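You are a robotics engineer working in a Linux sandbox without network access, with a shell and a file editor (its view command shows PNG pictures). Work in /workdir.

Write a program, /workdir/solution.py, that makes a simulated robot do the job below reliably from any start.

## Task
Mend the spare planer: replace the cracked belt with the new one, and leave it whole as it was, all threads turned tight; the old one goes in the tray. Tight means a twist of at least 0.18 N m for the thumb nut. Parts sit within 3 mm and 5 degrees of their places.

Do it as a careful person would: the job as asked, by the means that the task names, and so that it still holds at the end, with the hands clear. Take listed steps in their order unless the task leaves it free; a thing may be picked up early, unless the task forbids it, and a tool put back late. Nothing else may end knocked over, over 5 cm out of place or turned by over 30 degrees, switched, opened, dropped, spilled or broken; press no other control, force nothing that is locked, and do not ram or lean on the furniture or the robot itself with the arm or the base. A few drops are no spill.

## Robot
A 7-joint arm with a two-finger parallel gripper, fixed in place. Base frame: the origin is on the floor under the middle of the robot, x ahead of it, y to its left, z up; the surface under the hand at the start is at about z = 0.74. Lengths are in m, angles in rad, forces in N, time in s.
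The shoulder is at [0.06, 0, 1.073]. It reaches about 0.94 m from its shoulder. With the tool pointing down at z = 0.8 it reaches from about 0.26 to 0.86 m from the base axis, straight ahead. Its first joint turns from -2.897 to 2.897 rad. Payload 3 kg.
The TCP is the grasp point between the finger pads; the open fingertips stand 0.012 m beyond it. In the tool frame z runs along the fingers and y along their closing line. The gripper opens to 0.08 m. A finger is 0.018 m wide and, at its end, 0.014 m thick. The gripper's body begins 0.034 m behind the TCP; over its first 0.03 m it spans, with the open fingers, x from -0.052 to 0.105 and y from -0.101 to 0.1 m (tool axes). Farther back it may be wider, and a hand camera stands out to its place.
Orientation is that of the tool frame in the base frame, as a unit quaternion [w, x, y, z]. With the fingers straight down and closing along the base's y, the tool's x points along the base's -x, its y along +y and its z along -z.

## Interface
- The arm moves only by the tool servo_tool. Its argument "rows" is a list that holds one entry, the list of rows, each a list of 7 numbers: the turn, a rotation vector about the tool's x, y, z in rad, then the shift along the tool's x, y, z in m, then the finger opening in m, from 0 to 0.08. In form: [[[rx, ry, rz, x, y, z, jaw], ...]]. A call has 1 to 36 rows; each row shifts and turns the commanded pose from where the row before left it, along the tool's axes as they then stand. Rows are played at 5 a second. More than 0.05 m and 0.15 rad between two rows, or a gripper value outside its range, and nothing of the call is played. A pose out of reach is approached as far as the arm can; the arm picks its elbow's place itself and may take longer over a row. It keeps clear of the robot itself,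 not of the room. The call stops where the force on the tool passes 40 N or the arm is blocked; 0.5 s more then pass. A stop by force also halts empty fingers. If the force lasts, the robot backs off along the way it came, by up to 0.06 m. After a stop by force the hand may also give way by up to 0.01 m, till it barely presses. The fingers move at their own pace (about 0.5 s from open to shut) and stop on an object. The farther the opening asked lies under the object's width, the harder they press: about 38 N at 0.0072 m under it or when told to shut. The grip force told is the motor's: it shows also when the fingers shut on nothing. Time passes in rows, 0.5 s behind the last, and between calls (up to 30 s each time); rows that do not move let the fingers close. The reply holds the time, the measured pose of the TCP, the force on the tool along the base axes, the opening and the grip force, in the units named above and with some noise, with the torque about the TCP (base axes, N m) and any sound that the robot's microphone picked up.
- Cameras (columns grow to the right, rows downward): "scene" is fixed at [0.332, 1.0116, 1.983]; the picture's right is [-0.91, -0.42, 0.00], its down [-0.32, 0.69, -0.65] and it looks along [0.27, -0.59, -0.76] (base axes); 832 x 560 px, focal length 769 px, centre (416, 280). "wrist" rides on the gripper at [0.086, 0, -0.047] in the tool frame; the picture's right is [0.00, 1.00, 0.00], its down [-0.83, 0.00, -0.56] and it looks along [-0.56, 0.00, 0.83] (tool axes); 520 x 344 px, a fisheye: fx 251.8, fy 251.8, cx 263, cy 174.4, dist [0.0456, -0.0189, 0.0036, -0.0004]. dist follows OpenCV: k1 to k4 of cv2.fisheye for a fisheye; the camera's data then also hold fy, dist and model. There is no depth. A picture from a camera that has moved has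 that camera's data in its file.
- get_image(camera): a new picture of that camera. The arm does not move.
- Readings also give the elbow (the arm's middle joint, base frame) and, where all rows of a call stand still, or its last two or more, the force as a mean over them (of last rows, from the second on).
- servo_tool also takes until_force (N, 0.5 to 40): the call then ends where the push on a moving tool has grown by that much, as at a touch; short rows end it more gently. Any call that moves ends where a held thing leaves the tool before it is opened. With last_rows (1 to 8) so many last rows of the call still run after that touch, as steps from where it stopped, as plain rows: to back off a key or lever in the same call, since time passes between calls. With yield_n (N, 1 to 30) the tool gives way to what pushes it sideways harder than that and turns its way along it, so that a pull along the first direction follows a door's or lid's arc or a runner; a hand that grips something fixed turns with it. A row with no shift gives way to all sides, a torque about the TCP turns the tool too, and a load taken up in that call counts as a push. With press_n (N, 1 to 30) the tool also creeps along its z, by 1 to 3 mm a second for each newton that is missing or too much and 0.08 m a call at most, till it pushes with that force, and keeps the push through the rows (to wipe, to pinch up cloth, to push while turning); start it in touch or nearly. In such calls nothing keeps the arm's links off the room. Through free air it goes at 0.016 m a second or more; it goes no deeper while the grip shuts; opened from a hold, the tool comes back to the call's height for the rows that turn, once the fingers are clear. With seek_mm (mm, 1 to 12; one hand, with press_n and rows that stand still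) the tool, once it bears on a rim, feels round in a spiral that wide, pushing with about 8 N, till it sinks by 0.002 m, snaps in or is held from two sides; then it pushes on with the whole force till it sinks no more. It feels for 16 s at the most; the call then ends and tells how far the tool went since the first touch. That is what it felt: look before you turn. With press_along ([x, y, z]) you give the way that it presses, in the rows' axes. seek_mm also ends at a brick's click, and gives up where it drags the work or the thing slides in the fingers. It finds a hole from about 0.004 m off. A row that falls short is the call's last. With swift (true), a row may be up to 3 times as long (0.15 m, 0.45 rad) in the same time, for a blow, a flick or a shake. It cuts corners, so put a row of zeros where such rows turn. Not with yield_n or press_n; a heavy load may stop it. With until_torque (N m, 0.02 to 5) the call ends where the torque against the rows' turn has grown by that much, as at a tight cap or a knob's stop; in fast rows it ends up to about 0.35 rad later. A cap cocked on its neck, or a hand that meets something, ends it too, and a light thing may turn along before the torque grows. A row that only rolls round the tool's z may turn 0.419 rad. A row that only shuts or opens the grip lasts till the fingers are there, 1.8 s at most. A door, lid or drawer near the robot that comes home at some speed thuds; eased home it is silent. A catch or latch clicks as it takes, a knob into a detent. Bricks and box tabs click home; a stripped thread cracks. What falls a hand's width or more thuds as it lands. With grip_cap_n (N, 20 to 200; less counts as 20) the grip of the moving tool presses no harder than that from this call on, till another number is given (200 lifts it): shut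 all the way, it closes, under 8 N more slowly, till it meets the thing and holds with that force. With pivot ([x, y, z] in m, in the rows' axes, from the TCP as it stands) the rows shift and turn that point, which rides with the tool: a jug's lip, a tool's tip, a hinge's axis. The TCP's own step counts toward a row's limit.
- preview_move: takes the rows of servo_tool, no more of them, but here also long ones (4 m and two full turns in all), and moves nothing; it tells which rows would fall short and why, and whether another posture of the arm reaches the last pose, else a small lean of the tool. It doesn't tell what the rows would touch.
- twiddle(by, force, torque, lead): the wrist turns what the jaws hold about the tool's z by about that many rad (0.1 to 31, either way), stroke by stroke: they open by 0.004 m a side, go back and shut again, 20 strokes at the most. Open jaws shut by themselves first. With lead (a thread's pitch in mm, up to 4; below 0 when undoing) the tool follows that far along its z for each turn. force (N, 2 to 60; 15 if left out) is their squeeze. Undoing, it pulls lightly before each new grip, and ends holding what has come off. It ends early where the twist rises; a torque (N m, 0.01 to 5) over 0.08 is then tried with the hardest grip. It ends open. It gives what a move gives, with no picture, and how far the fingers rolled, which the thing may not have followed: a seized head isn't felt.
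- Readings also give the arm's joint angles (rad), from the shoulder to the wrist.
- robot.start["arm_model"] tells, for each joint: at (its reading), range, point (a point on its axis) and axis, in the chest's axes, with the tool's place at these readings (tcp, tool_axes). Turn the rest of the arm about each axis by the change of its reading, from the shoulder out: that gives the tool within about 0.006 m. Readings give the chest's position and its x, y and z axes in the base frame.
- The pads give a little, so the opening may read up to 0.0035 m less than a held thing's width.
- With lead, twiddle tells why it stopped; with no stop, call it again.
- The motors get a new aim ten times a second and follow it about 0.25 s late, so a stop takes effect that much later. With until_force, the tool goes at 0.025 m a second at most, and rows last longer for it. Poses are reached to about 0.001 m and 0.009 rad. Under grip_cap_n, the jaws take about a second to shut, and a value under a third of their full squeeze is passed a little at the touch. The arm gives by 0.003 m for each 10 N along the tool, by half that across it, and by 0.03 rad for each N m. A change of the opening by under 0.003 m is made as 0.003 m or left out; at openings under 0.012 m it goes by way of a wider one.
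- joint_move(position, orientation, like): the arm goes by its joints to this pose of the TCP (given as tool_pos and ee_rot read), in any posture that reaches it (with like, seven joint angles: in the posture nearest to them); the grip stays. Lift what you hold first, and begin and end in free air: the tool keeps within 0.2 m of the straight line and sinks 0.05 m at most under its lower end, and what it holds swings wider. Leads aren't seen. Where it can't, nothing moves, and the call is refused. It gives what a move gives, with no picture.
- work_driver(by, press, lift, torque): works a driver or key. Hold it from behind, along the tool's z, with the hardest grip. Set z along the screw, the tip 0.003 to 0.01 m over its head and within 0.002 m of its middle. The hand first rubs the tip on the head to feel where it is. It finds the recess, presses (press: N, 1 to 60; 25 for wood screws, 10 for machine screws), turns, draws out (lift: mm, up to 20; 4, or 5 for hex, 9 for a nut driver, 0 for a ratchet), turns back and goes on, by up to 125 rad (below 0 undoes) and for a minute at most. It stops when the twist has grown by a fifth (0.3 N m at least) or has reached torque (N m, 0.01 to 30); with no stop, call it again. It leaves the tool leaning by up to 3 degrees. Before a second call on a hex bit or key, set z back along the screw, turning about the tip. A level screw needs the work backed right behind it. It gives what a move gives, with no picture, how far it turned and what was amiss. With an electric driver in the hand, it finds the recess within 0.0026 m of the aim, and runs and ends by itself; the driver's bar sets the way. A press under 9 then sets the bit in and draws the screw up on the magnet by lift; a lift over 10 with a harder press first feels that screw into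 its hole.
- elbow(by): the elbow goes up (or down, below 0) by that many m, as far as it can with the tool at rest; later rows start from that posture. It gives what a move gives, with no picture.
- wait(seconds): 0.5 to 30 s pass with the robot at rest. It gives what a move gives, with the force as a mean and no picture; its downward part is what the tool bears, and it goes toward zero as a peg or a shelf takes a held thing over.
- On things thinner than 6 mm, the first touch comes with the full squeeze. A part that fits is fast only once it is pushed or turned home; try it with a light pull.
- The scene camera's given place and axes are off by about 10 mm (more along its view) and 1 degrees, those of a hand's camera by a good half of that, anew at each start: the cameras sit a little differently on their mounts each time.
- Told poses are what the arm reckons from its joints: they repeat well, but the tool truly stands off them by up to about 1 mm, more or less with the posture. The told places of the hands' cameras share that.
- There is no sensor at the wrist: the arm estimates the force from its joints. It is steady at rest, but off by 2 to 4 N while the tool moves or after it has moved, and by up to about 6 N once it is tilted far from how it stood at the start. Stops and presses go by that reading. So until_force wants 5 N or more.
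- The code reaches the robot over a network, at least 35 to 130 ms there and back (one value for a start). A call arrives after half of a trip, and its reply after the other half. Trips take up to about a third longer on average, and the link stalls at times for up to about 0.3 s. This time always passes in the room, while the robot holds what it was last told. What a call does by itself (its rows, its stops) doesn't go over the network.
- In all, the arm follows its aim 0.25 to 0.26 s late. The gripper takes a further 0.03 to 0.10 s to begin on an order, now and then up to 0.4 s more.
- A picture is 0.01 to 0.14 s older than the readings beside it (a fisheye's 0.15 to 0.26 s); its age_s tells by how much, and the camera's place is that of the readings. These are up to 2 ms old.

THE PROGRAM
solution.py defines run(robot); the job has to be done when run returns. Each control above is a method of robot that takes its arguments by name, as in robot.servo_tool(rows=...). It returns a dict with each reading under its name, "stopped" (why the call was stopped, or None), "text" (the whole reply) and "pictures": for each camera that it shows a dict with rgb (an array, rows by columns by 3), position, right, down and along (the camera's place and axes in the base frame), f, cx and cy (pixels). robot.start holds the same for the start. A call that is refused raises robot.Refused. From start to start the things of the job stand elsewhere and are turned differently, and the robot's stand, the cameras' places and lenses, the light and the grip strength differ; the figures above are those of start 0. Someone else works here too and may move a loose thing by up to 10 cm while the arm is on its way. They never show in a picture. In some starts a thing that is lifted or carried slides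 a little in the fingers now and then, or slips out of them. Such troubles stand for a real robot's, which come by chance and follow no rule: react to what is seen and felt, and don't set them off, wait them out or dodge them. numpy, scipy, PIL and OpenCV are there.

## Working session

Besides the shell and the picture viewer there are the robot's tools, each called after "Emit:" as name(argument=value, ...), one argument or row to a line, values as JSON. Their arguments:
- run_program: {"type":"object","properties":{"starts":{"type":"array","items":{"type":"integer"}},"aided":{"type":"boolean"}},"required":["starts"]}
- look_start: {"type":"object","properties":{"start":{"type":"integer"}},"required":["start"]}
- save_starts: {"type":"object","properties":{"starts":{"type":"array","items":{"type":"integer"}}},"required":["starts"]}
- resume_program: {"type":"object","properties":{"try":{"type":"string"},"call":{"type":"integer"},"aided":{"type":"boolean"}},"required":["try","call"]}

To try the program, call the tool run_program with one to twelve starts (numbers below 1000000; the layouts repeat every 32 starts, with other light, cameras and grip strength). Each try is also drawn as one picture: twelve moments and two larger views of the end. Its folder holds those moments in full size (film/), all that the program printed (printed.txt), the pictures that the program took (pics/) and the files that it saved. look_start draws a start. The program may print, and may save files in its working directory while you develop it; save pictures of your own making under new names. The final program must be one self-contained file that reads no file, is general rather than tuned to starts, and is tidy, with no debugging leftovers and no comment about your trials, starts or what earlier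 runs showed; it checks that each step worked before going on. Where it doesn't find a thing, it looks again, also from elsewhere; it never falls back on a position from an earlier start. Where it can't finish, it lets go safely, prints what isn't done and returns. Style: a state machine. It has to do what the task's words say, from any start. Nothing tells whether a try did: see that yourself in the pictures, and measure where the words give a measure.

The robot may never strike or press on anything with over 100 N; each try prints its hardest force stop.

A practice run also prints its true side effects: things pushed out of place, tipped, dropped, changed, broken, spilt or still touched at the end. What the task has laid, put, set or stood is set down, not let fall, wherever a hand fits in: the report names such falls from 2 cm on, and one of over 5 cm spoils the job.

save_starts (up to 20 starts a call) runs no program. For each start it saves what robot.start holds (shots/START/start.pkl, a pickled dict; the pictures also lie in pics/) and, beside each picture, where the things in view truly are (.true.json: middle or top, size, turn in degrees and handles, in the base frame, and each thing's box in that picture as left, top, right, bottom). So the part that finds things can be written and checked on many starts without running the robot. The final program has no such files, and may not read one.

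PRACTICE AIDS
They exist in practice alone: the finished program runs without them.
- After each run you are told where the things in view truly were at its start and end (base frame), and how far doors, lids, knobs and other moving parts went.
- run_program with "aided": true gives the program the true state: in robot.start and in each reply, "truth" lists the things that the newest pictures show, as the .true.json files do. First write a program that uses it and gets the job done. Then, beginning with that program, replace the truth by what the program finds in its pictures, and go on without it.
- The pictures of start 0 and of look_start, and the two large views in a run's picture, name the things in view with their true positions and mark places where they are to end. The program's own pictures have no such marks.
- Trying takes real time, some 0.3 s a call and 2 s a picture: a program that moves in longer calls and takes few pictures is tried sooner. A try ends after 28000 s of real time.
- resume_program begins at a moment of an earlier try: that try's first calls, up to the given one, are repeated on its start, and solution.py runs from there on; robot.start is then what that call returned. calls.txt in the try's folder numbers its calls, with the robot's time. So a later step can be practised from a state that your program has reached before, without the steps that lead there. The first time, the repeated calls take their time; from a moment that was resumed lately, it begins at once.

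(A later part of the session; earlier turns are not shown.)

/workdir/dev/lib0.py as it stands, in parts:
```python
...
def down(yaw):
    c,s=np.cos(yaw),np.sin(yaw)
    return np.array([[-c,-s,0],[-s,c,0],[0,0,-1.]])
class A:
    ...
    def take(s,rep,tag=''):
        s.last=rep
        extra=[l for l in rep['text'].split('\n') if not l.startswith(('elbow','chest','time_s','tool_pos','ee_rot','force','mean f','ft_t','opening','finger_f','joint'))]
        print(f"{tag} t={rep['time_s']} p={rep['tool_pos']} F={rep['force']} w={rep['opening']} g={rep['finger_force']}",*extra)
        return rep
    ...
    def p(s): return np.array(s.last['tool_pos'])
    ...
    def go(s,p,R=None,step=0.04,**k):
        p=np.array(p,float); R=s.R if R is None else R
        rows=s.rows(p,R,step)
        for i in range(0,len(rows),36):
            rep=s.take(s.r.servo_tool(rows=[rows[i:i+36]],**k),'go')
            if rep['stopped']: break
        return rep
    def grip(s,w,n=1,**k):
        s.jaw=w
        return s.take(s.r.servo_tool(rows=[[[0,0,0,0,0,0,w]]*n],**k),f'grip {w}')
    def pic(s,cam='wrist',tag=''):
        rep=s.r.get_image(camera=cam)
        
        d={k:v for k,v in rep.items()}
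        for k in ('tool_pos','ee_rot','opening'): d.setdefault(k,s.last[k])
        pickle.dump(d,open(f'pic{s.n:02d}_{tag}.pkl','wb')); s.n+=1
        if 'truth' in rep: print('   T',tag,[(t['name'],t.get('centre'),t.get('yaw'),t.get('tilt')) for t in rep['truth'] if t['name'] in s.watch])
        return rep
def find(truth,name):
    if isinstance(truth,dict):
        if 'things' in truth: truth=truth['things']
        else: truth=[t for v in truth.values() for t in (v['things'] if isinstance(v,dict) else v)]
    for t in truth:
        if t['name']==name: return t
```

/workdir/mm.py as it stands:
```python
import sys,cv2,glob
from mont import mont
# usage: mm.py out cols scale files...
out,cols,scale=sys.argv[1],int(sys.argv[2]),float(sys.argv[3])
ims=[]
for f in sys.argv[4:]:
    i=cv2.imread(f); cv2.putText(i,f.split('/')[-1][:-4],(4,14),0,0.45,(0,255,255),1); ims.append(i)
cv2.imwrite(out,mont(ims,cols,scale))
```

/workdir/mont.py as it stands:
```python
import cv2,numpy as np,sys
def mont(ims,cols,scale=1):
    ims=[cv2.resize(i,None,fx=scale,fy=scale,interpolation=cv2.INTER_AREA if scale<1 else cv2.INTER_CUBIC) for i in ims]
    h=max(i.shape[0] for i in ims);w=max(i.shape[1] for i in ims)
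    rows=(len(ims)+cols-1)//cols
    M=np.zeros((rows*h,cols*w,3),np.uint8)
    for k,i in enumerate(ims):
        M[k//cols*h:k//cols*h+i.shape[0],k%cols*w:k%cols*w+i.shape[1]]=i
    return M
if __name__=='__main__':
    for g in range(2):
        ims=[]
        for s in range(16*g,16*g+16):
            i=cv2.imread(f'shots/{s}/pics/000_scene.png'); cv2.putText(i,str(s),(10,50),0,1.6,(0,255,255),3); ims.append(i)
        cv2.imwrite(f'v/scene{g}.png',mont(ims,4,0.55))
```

```bash
cd /workdir; head -14 runs/007_start0/printed.txt | cut -c1-150; F=($(ls runs/007_start0/pics/*_wrist.png | tail -20)); python3 mm.py v/a.png 3 1.0 ${F[1]} ${F[4]} ${F[5]} ${F[7]} ${F[8]} ${F[10]} ${F[17]} ${F[18]} ${F[19]}
```

```text
go t=220.8 p=[0.6748, 0.0486, 0.9448] F=[1.1, 0.3, -1.0] w=0.0141 g=0.2
   T oldpre [('cracked belt', [0.694, 0.03, 0.907], -76.0, 0)]
go t=222.6 p=[0.6751, 0.0486, 0.9145] F=[-0.3, 0.2, -0.4] w=0.0141 g=0.0
   T oldat [('cracked belt', [0.694, 0.03, 0.907], -76.0, 0)]
grip 0.0 t=223.6 p=[0.6747, 0.0486, 0.9143] F=[-1.7, 0.8, 0.5] w=0.0019 g=37.6
   T oldgrip [('cracked belt', [0.694, 0.03, 0.908], -76.0, 0)]
go t=225.3 p=[0.6743, 0.0486, 0.9294] F=[0.8, 0.3, -1.8] w=0.0019 g=37.7
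   T old1 [('cracked belt', [0.694, 0.03, 0.923], -76.0, 0)]
go t=228.1 p=[0.6746, 0.0481, 0.9791] F=[0.2, 0.9, -1.6] w=0.0019 g=38.0
   T oldup [('cracked belt', [0.695, 0.03, 0.973], -76.0, 0)]
go t=230.9 p=[0.699, -0.2695, 0.9792] F=[-0.2, 1.0, -0.8] w=0.0019 g=38.2
go t=232.5 p=[0.7003, -0.2716, 0.7804] F=[1.2, 1.3, -0.1] w=0.0019 g=38.4
go t=234.5 p=[0.7001, -0.2705, 0.7564] F=[-0.9, 0.2, 0.6] w=0.0019 g=38.0 stopped in row 8: the force on the tool changed by as much as was asked; the
grip 0.014 t=235.5 p=[0.7001, -0.2705, 0.7565] F=[-2.0, 0.5, 2.5] w=0.0138 g=0.1
```

View /workdir/v/a.png

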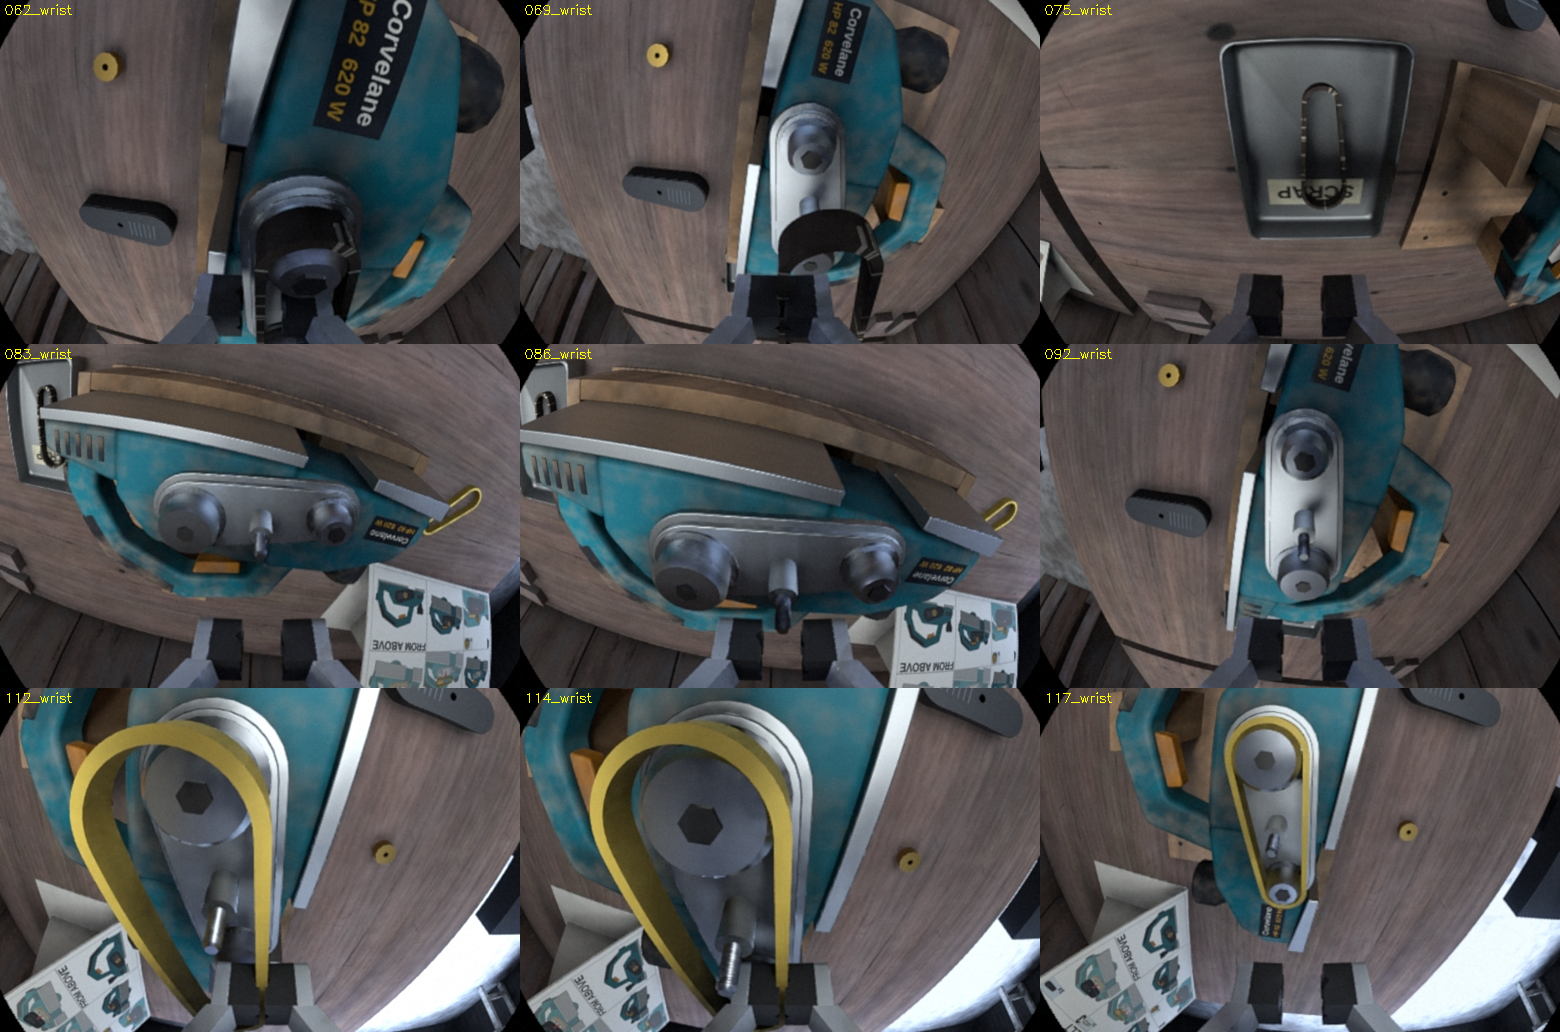

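```bash
cd /workdir; cat > dev/e5.py <<'E'
def run(robot):
    a=A(robot); a.jaw=0.07; a.watch=['belt cover']
    a.go([0.6,0.0,1.03],down(np.radians(60)))
    R=down(0)
    a.go([0.531,-0.1,1.0],R); a.go([0.531,-0.1,0.87],R); a.pic(tag='cov')
    a.go([0.531,-0.1,0.79],R);  a.pic(tag='cov')
    a.go([0.531,-0.1,0.757],R,step=0.01,until_force=8)
    a.grip(0.0,grip_cap_n=200); a.pic(tag='covgrip')
    a.go(a.p+[0,0,0.24]); a.pic(tag='covup')
    R=down(np.radians(-76))
    c=np.array([0.694,0.030,0.913])
    a.go(c+[0,0,0.06],R); a.pic(tag='covover')
    a.go(c+[0,0,0.04],R); a.pic(tag='covover')
    a.go(c+[0,0,-0.003],R,step=0.002,until_force=8); a.pic(tag='covon')
    a.grip(0.07); a.go(a.p+[0,0,0.1],step=0.02); a.pic(tag='covdone')
    a.watch=['thumb nut']; a.jaw=0.045
    R=down(0)
    a.go([0.531,0.081,1.0],R); a.go([0.531,0.081,0.85],R); a.pic(tag='nut')
    a.go([0.531,0.081,0.79],R);  a.pic(tag='nut')
    a.go([0.531,0.081,0.754],R,step=0.01,until_force=8)
    a.grip(0.0); a.pic(tag='nutgrip')
    a.go(a.p+[0,0,0.24]); a.pic(tag='nutup')
    n=np.array([0.6932,0.0328,0.935])
    a.go(n+[0,0,0.03],R); a.pic(tag='nutover')
    a.go(n+[0,0,0.0],R,step=0.002,until_force=6); a.pic(tag='nuton')
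    a.take(robot.servo_tool(rows=[[[0,0,0,0,0,0,0]]*5],press_n=6,seek_mm=3),'seek'); a.pic(tag='nuton')
    for i in range(4):
        rep=a.take(robot.twiddle(by=31,force=15,torque=0.26,lead=1.0),'twiddle'); print(rep['ft_torque'],{k:v for k,v in rep.items() if k in('fingers rolled','strokes','stopped')})
        a.pic(tag='tw')
        if rep['stopped']: break
    a.jaw=0.045
    a.go(a.p+[0,0,0.1]); a.pic(tag='end')
E
cat dev/lib0.py dev/e5.py > solution.py
```

```text
(no output)
```

Emit:
resume_program(
  try="runs/007_start0",
  call=102,
  aided=true,
)

```text
start 0: the program ran to its end; ended at 474 s after 44 calls; force stops 0; side effects: none; picture: runs/008_start0/film.png
truly, at the start (base frame, m): belt middle [0.705, 0.337, 0.746], turned 142.0 degrees; belt cover middle [0.694, 0.03, 0.908], turned -76.0 degrees; thumb nut middle [0.693, 0.033, 0.928], turned -90.0 degrees; service scrap top [0.718, -0.26, 0.744], turned -88.0 degrees
truly, at the end (base frame, m): belt cover middle [0.694, 0.031, 0.908], turned -75.0 degrees; thumb nut middle [0.693, 0.034, 0.928], turned 53.0 degrees; cracked belt middle [0.722, -0.253, 0.75], turned 4.0 degrees; service scrap top [0.718, -0.259, 0.744], turned -88.0 degrees; spare planer middle [0.742, 0.016, 0.846], turned -90.0 degrees; tray middle [0.718, -0.259, 0.755], turned -88.0 degrees
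o t=298.6 p=[0.6935, 0.0292, 1.0175] F=[1.3, 0.8, -0.7] w=0.0704 g=0.0
   T covdone [('belt cover', [0.694, 0.03, 0.908], -76.0, 0)]
go t=301.5 p=[0.5319, 0.0819, 0.9999] F=[-0.6, 0.7, -0.8] w=0.0454 g=0.2
go t=303.0 p=[0.5302, 0.0811, 0.8492] F=[-0.1, 0.6, 0.1] w=0.0454 g=0.1
   T nut [('thumb nut', [0.531, 0.081, 0.747], 68.0, 0)]
go t=304.0 p=[0.531, 0.0808, 0.7906] F=[1.1, -0.2, -0.8] w=0.0454 g=0.0
   T nut [('thumb nut', [0.531, 0.081, 0.747], 68.0, 0)]
go t=306.1 p=[0.5312, 0.0812, 0.7535] F=[0.0, 0.3, -0.1] w=0.0454 g=0.0
grip 0.0 t=307.0 p=[0.5311, 0.0809, 0.7533] F=[0.8, 0.2, -0.2] w=0.0237 g=38.6
   T nutgrip [('thumb nut', [0.53, 0.081, 0.748], 68.0, 0)]
go t=308.8 p=[0.5318, 0.0817, 0.9935] F=[0.5, 1.1, -0.9] w=0.0237 g=37.5
   T nutup [('thumb nut', [0.531, 0.082, 0.988], 68.0, 0)]
go t=310.5 p=[0.6933, 0.0324, 0.9647] F=[-0.3, 1.2, -1.7] w=0.0237 g=38.0
   T nutover [('thumb nut', [0.693, 0.033, 0.959], 68.0, 0)]
go t=314.1 p=[0.6932, 0.0329, 0.9404] F=[0.3, -0.3, 0.4] w=0.0237 g=38.1 stopped in row 15: the force on the tool changed by as much as was asked; the commanded pose now lies on the row's line, as far along as the tool got
   T nuton [('thumb nut', [0.693, 0.033, 0.934], 68.0, 0)]
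seek t=318.4 p=[0.6941, 0.0332, 0.9403] F=[3.3, 1.1, -1.4] w=0.0237 g=38.2 the tool went since the first touch: [0.0006, 0.0004, 0.0] stopped in row 5: it sank and bears again, or is held from two sides; the commanded pose is now the measured one
   T nuton [('thumb nut', [0.693, 0.034, 0.934], 68.0, 0)]
twiddle t=378.9 p=[0.6935, 0.0334, 0.938] F=[-0.5, -0.2, -1.6] w=0.0378 g=0.0 fingers rolled: 17.279 strokes: 7
[0.15, 0.08, -0.1] {'stopped': None, 'fingers rolled': 17.279, 'strokes': 7}
   T tw [('thumb nut', [0.693, 0.034, 0.932], 158.0, 0)]
twiddle t=438.3 p=[0.6935, 0.0331, 0.9348] F=[0.0, -0.9, 0.0] w=0.0378 g=0.2 fingers rolled: 15.882 strokes: 6
[0.22, 0.07, -0.11] {'stopped': None, 'fingers rolled': 15.882, 'strokes': 6}
   T tw [('thumb nut', [0.694, 0.034, 0.929], -32.0, 0)]
twiddle t=472.6 p=[0.6928, 0.0331, 0.934] F=[1.8, 0.8, -0.2] w=0.0371 g=0.0 fingers rolled: 4.8 strokes: 4 stopped: the twist at the wrist rose to the torque asked for
[-0.08, 0.24, -0.17] {'stopped': 'the twist at the wrist rose to the torque asked for', 'fingers rolled': 4.8, 'strokes': 4}
   T tw [('thumb nut', [0.693, 0.034, 0.928], 53.0, 0)]
go t=473.9 p=[0.6927, 0.0328, 1.0346] F=[0.7, 0.7, -1.7] w=0.0451 g=0.1
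   T end [('thumb nut', [0.693, 0.034, 0.928], 53.0, 0)]
```

```bash
cd /workdir; sed -n 6,22p runs/008_start0/printed.txt | cut -c1-130; F=($(ls runs/008_start0/pics/*_wrist.png | tail -19)); python3 mm.py v/a.png 3 1.0 ${F[0]} ${F[2]} ${F[5]} ${F[7]} ${F[8]} ${F[10]} ${F[12]} ${F[14]} ${F[18]}
```

```text
   T cov [('belt cover', [0.531, -0.1, 0.752], 0.0, 0)]
go t=283.9 p=[0.5318, -0.0995, 0.7576] F=[0.0, -0.6, 1.4] w=0.0698 g=0.1
grip 0.0 t=285.3 p=[0.5318, -0.0996, 0.7577] F=[0.2, -1.0, 1.3] w=0.0483 g=38.0
   T covgrip [('belt cover', [0.531, -0.099, 0.753], 0.0, 0)]
go t=287.3 p=[0.5303, -0.1001, 0.9977] F=[0.7, 0.7, -1.5] w=0.0483 g=38.1
   T covup [('belt cover', [0.53, -0.1, 0.992], 0.0, 0)]
go t=290.1 p=[0.694, 0.0302, 0.9727] F=[0.7, -0.4, -0.2] w=0.0483 g=38.0
   T covover [('belt cover', [0.694, 0.032, 0.967], -76.0, 0)]
go t=290.9 p=[0.6938, 0.0305, 0.9526] F=[1.0, -1.3, -1.2] w=0.0483 g=38.2
   T covover [('belt cover', [0.694, 0.031, 0.948], -76.0, 0)]
go t=295.9 p=[0.694, 0.0304, 0.9171] F=[-0.3, -0.2, 1.7] w=0.0483 g=38.2 stopped in row 22: the force on the tool changed by as mu
   T covon [('belt cover', [0.694, 0.031, 0.912], -76.0, 1)]
grip 0.07 t=296.9 p=[0.694, 0.0304, 0.9171] F=[0.1, -0.1, -0.1] w=0.0704 g=0.0
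go t=298.6 p=[0.6935, 0.0292, 1.0175] F=[1.3, 0.8, -0.7] w=0.0704 g=0.0
   T covdone [('belt cover', [0.694, 0.03, 0.908], -76.0, 0)]
go t=301.5 p=[0.5319, 0.0819, 0.9999] F=[-0.6, 0.7, -0.8] w=0.0454 g=0.2
go t=303.0 p=[0.5302, 0.0811, 0.8492] F=[-0.1, 0.6, 0.1] w=0.0454 g=0.1
```

View /workdir/v/a.png

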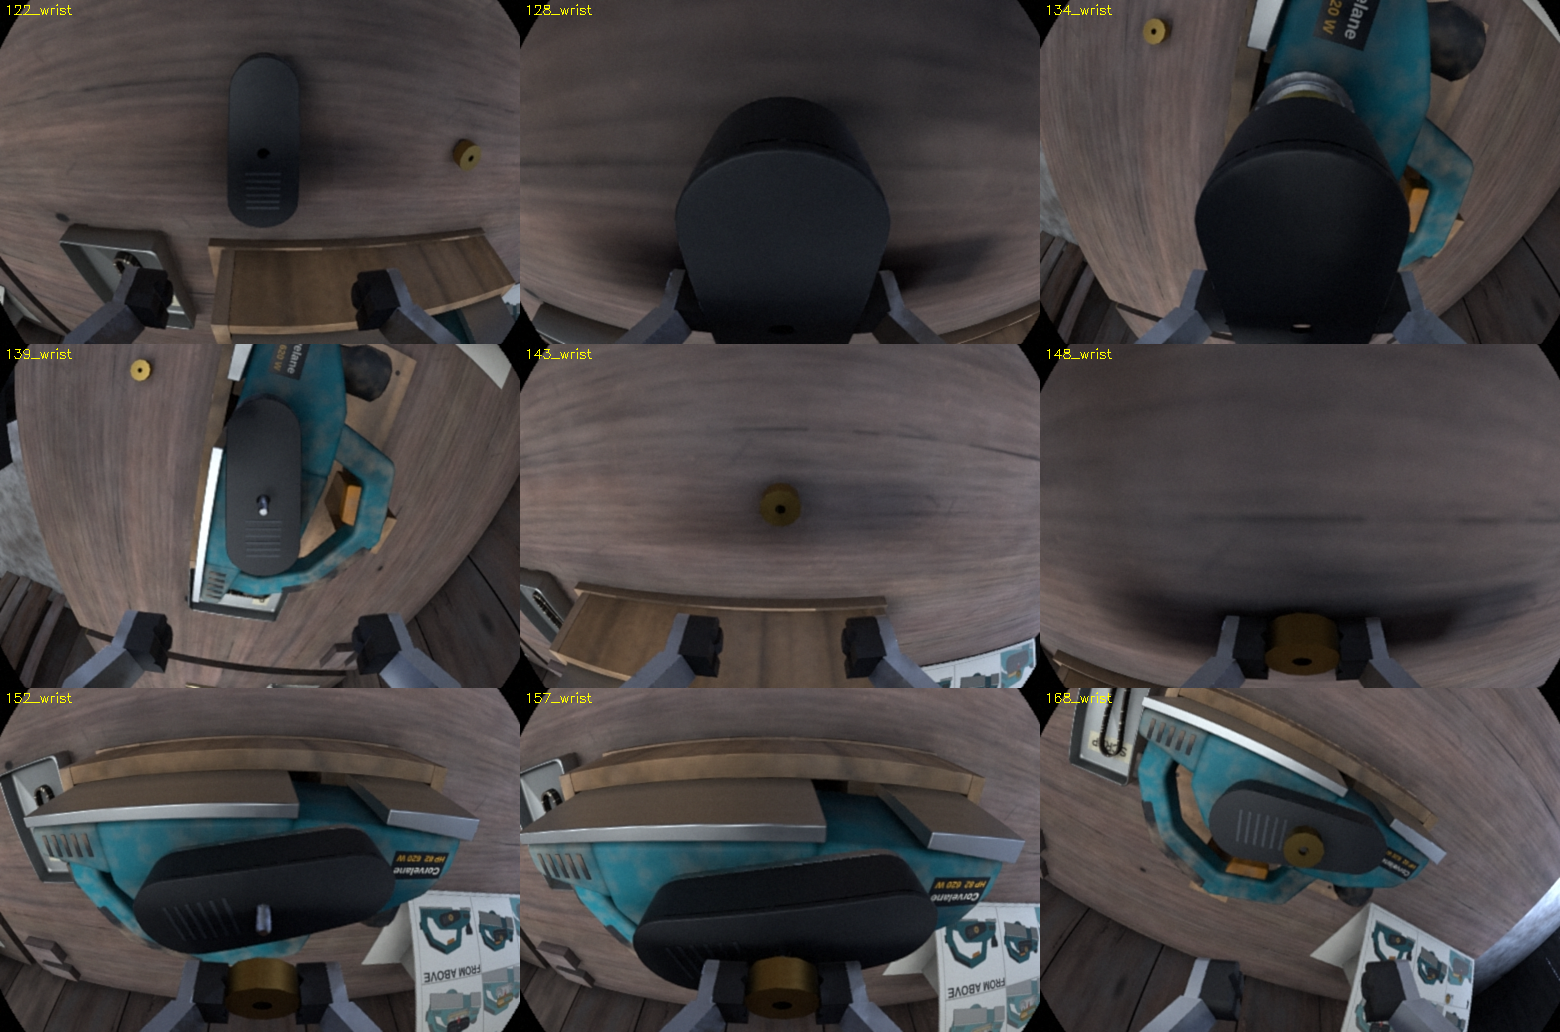

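```bash
cd /workdir
cat > dev/vis0.py <<'E'
import numpy as np, cv2, pickle, glob
from scipy.spatial.transform import Rotation as Rot
from scipy.optimize import least_squares
class V:
    def __init__(s,p):
        s.rgb=np.asarray(p['rgb']); s.t=np.array(p['position'],float)
        R=np.array([p['right'],p['down'],p['along']],float).T
        U,_,W=np.linalg.svd(R); s.R=U@W; s.f=p['f']; s.c=np.array([p['cx'],p['cy']]); s.d=p.get('dist')
    def pose(s,cal):
        return s.R@Rot.from_rotvec(cal[3:]).as_matrix(), s.t+s.R@cal[:3]
    def proj(s,P,cal=np.zeros(6),off=0.5):
        R,t=s.pose(cal); Q=(P-t)@R
        if s.d is None: return Q[...,:2]/Q[...,2:]*s.f+s.c-off
        r=np.hypot(Q[...,0],Q[...,1])+1e-12; th=np.arctan2(r,Q[...,2]); t2=th*th
        td=th*(1+t2*(s.d[0]+t2*(s.d[1]+t2*(s.d[2]+t2*s.d[3]))))
        return Q[...,:2]*(td/r*s.f)[...,None]+s.c-off
    def sample(s,P,cal=np.zeros(6),img=None):
        uv=s.proj(P,cal).astype(np.float32)
        return cv2.remap(s.rgb if img is None else img,uv[...,0],uv[...,1],cv2.INTER_CUBIC)
def grid(o,yaw,z,ur,vr,res):
    u=np.arange(ur[0],ur[1],res); v=np.arange(vr[1],vr[0],-res)
    U,W=np.meshgrid(u,v); c,s=np.cos(yaw),np.sin(yaw)
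    return np.dstack([o[0]+c*U-s*W,o[1]+s*U+c*W,np.full_like(U,z)])
def load(f,cam='wrist'):
    d=pickle.load(open(f,'rb')); v=V(d['pictures'][cam]); v.d0=d; return v
E
cat > dev/cal0.py <<'E'
import sys; sys.path.insert(0,'dev')
from vis0 import *
fs=sorted(glob.glob('runs/005_start0/pic*open.pkl'))+sorted(glob.glob('runs/007_start0/pic*bare.pkl'))+glob.glob('runs/007_start0/pic*done.pkl')+glob.glob('runs/008_start0/pic*end.pkl')+glob.glob('runs/004_start0/pic04*')
vs=[load(f) for f in fs]
o=np.array([0.693,0.0333]); yaw=np.radians(104)
def g(v,P,cal):
    a=v.sample(P,cal,np.log(v.rgb.astype(np.float32).mean(2)+8))
    return cv2.GaussianBlur(a,(0,0),1.0)-cv2.GaussianBlur(a,(0,0),6)
# patches: label, vents
cal=np.zeros(6); pts=np.array([[0.095,-0.0,0.893],[-0.125,0.045,0.893]])
for it in range(4):
    obs=[]
    for k,(u,w,z) in enumerate(pts):
        ref=g(vs[0],grid(o,yaw,z,(u-.02,u+.02),(w-.012,w+.012),.0005),cal)
        for i,v in enumerate(vs):
            m=0.012 if it<2 else 0.004
            P=grid(o,yaw,z,(u-.02-m,u+.02+m),(w-.012-m,w+.012+m),.0005); uv=v.proj(P,cal)
            if uv[...,0].min()<-20 or uv[...,0].max()>540 or uv[...,1].min()<-20 or uv[...,1].max()>364: continue
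            r=cv2.matchTemplate(g(v,P,cal),ref,cv2.TM_CCOEFF_NORMED); y,x=np.unravel_index(r.argmax(),r.shape)
            if r.max()<0.6 or not(0<x<r.shape[1]-1 and 0<y<r.shape[0]-1): continue
            dx=.5*(r[y,x-1]-r[y,x+1])/(r[y,x-1]-2*r[y,x]+r[y,x+1]); dy=.5*(r[y-1,x]-r[y+1,x])/(r[y-1,x]-2*r[y,x]+r[y+1,x])
            uu,ww=u-m+(x+dx)*.0005,w+m-(y+dy)*.0005
            obs.append((k,i,v.proj(grid(o,yaw,z,(uu,uu+1e-5),(ww-1e-5,ww),1)[0,0],cal)))
    def W(p): return grid(o,yaw,p[2],(p[0],p[0]+1e-5),(p[1]-1e-5,p[1]),1)[0,0]
    def res(x):
        P=x[6:].reshape(-1,3)
        return np.concatenate([vs[i].proj(W(P[k]),x[:6])-uv for k,i,uv in obs]+[x[:3]/.02,x[3:6]/.03,(P[:,2]-.893)/.005])
    s=least_squares(res,np.r_[cal,pts.ravel()],loss='soft_l1',x_scale=.001); cal=s.x[:6]; pts=s.x[6:].reshape(-1,3)
    print(len(obs),(cal[:3]*1e3).round(2),np.degrees(cal[3:]).round(2),pts.round(4).tolist(),np.std(s.fun).round(2))
np.save('dev/cal0.npy',cal)
ims=[]
for f,z in [('007_start0/pic06_bare',.896),('007_start0/pic06_bare',.917),('007_start0/pic09_bare',.896),('007_start0/pic09_bare',.917),('004_start0/pic00_hi',.921),('007_start0/pic19_done',.913)]:
    v=load(f'runs/{f}.pkl'); a=v.sample(grid(o,yaw,z,(-.08,.08),(-.04,.04),.0002),cal)
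    a=(255*(a/255.)**.6).astype(np.uint8)[...,::-1].copy()
    for x in range(0,800,50):
        for y in range(0,400,50): cv2.circle(a,(x,y),1,(0,0,255) if x!=400 and y!=200 else (0,255,0),-1)
    ims.append(a)
sys.path.insert(0,'.'); from mont import mont
cv2.imwrite('v/a.png',mont(ims,2))
E
python3 dev/cal0.py
```

```text
14 [-3.74 -4.56  2.01] [-1.3   0.51  2.27] [[0.0939, -0.0043, 0.8958], [-0.121, 0.0465, 0.8908]] 1.02
14 [ 2.02 -1.18  9.3 ] [ 0.47 -0.97  1.12] [[0.09, -0.0023, 0.8926], [-0.119, 0.0462, 0.8941]] 1.75
14 [ 1.1  -1.99  8.95] [ 0.3  -0.71  1.17] [[0.0904, -0.0029, 0.8923], [-0.1183, 0.0461, 0.8943]] 0.39
14 [ 1.04 -2.42  8.78] [ 0.19 -0.75  1.21] [[0.0902, -0.0035, 0.8923], [-0.1183, 0.046, 0.8944]] 0.39
```

View /workdir/v/a.png

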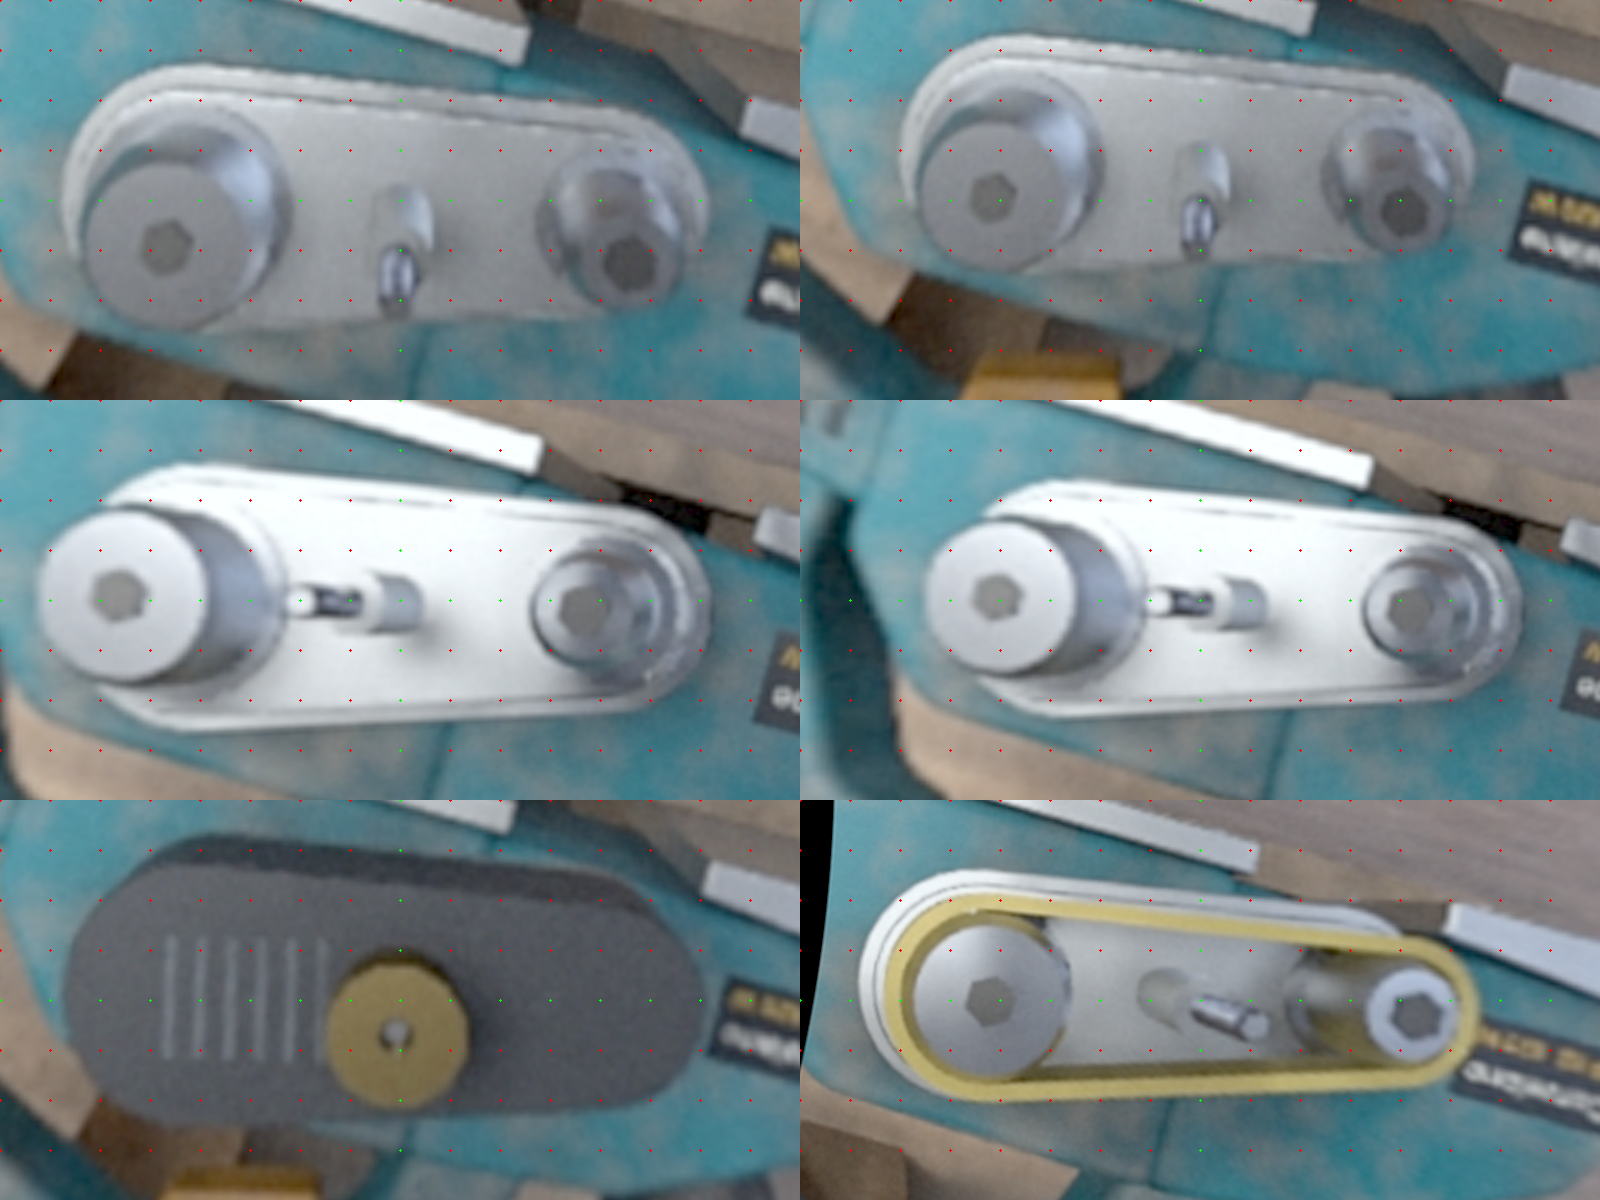

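```bash
cd /workdir
cat > dev/e6.py <<'E'
def run(robot):
    a=A(robot); a.watch=[]
    a.take=lambda rep,tag='': (setattr(a,'last',rep),rep['stopped'] and print(tag,rep['stopped']),rep)[2]
    T=robot.start['truth']; pickle.dump(T,open('truth.pkl','wb'))
    n=np.array(find(T,'thumb nut')['centre']); th=np.radians(find(T,'belt cover')['yaw']+180)
    u=np.array([np.cos(th),np.sin(th),0]); v=np.array([-np.sin(th),np.cos(th),0]); o=n*[1,1,0]+[0,0,0.921]
    for k,(dy,du,dv,h) in enumerate([(-90,0,0.03,0.17),(-180,-0.01,0.0,0.13),(-180,-0.02,0,0.05),(-90,0.06,0.0,0.07),(-90,-0.06,-0.02,0.07),(0,0.02,0,0.05),(0,0.0,0.02,0.14),(75,0,0.02,0.07)]):
        p=o+du*u+dv*v+[0,0,h]; R=down(th+np.radians(dy))
        if k==0: a.go(p+[0,0,0.03],R)
        a.go(p,R)
        if k in (2,5):
            for j in range(5):
                print('settle',k,j,((a.p-p)*1e3).round(1),np.degrees(Rot.from_matrix(R.T@a.R).as_rotvec()).round(2))
                a.go(p,R)
        a.take(robot.wait(seconds=0.5)); a.pic(tag='cal')
        print(k,((a.p-p)*1e3).round(1),a.last['joint angles'])
    a.go(o+0.1*v+[0,0,0.17],down(th))
    for name in ('belt','service scrap'):
        t=find(T,name); b=np.array(t.get('centre',t.get('top'))); d=b[:2]-[0.06,0]; r=np.linalg.norm(d); az=np.arctan2(d[1],d[0])
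        q=np.r_[[0.06,0]+d/r*min(r-0.04,0.74),1.05]
        a.go(q,down(az))
        for z in (1.0,0.95):
            a.go(q*[1,1,0]+[0,0,z]); a.take(robot.wait(seconds=0.5)); a.pic(tag=name[:4])
        a.go(q)
E
cat dev/lib0.py dev/e6.py > solution.py
```

```text
(no output)
```

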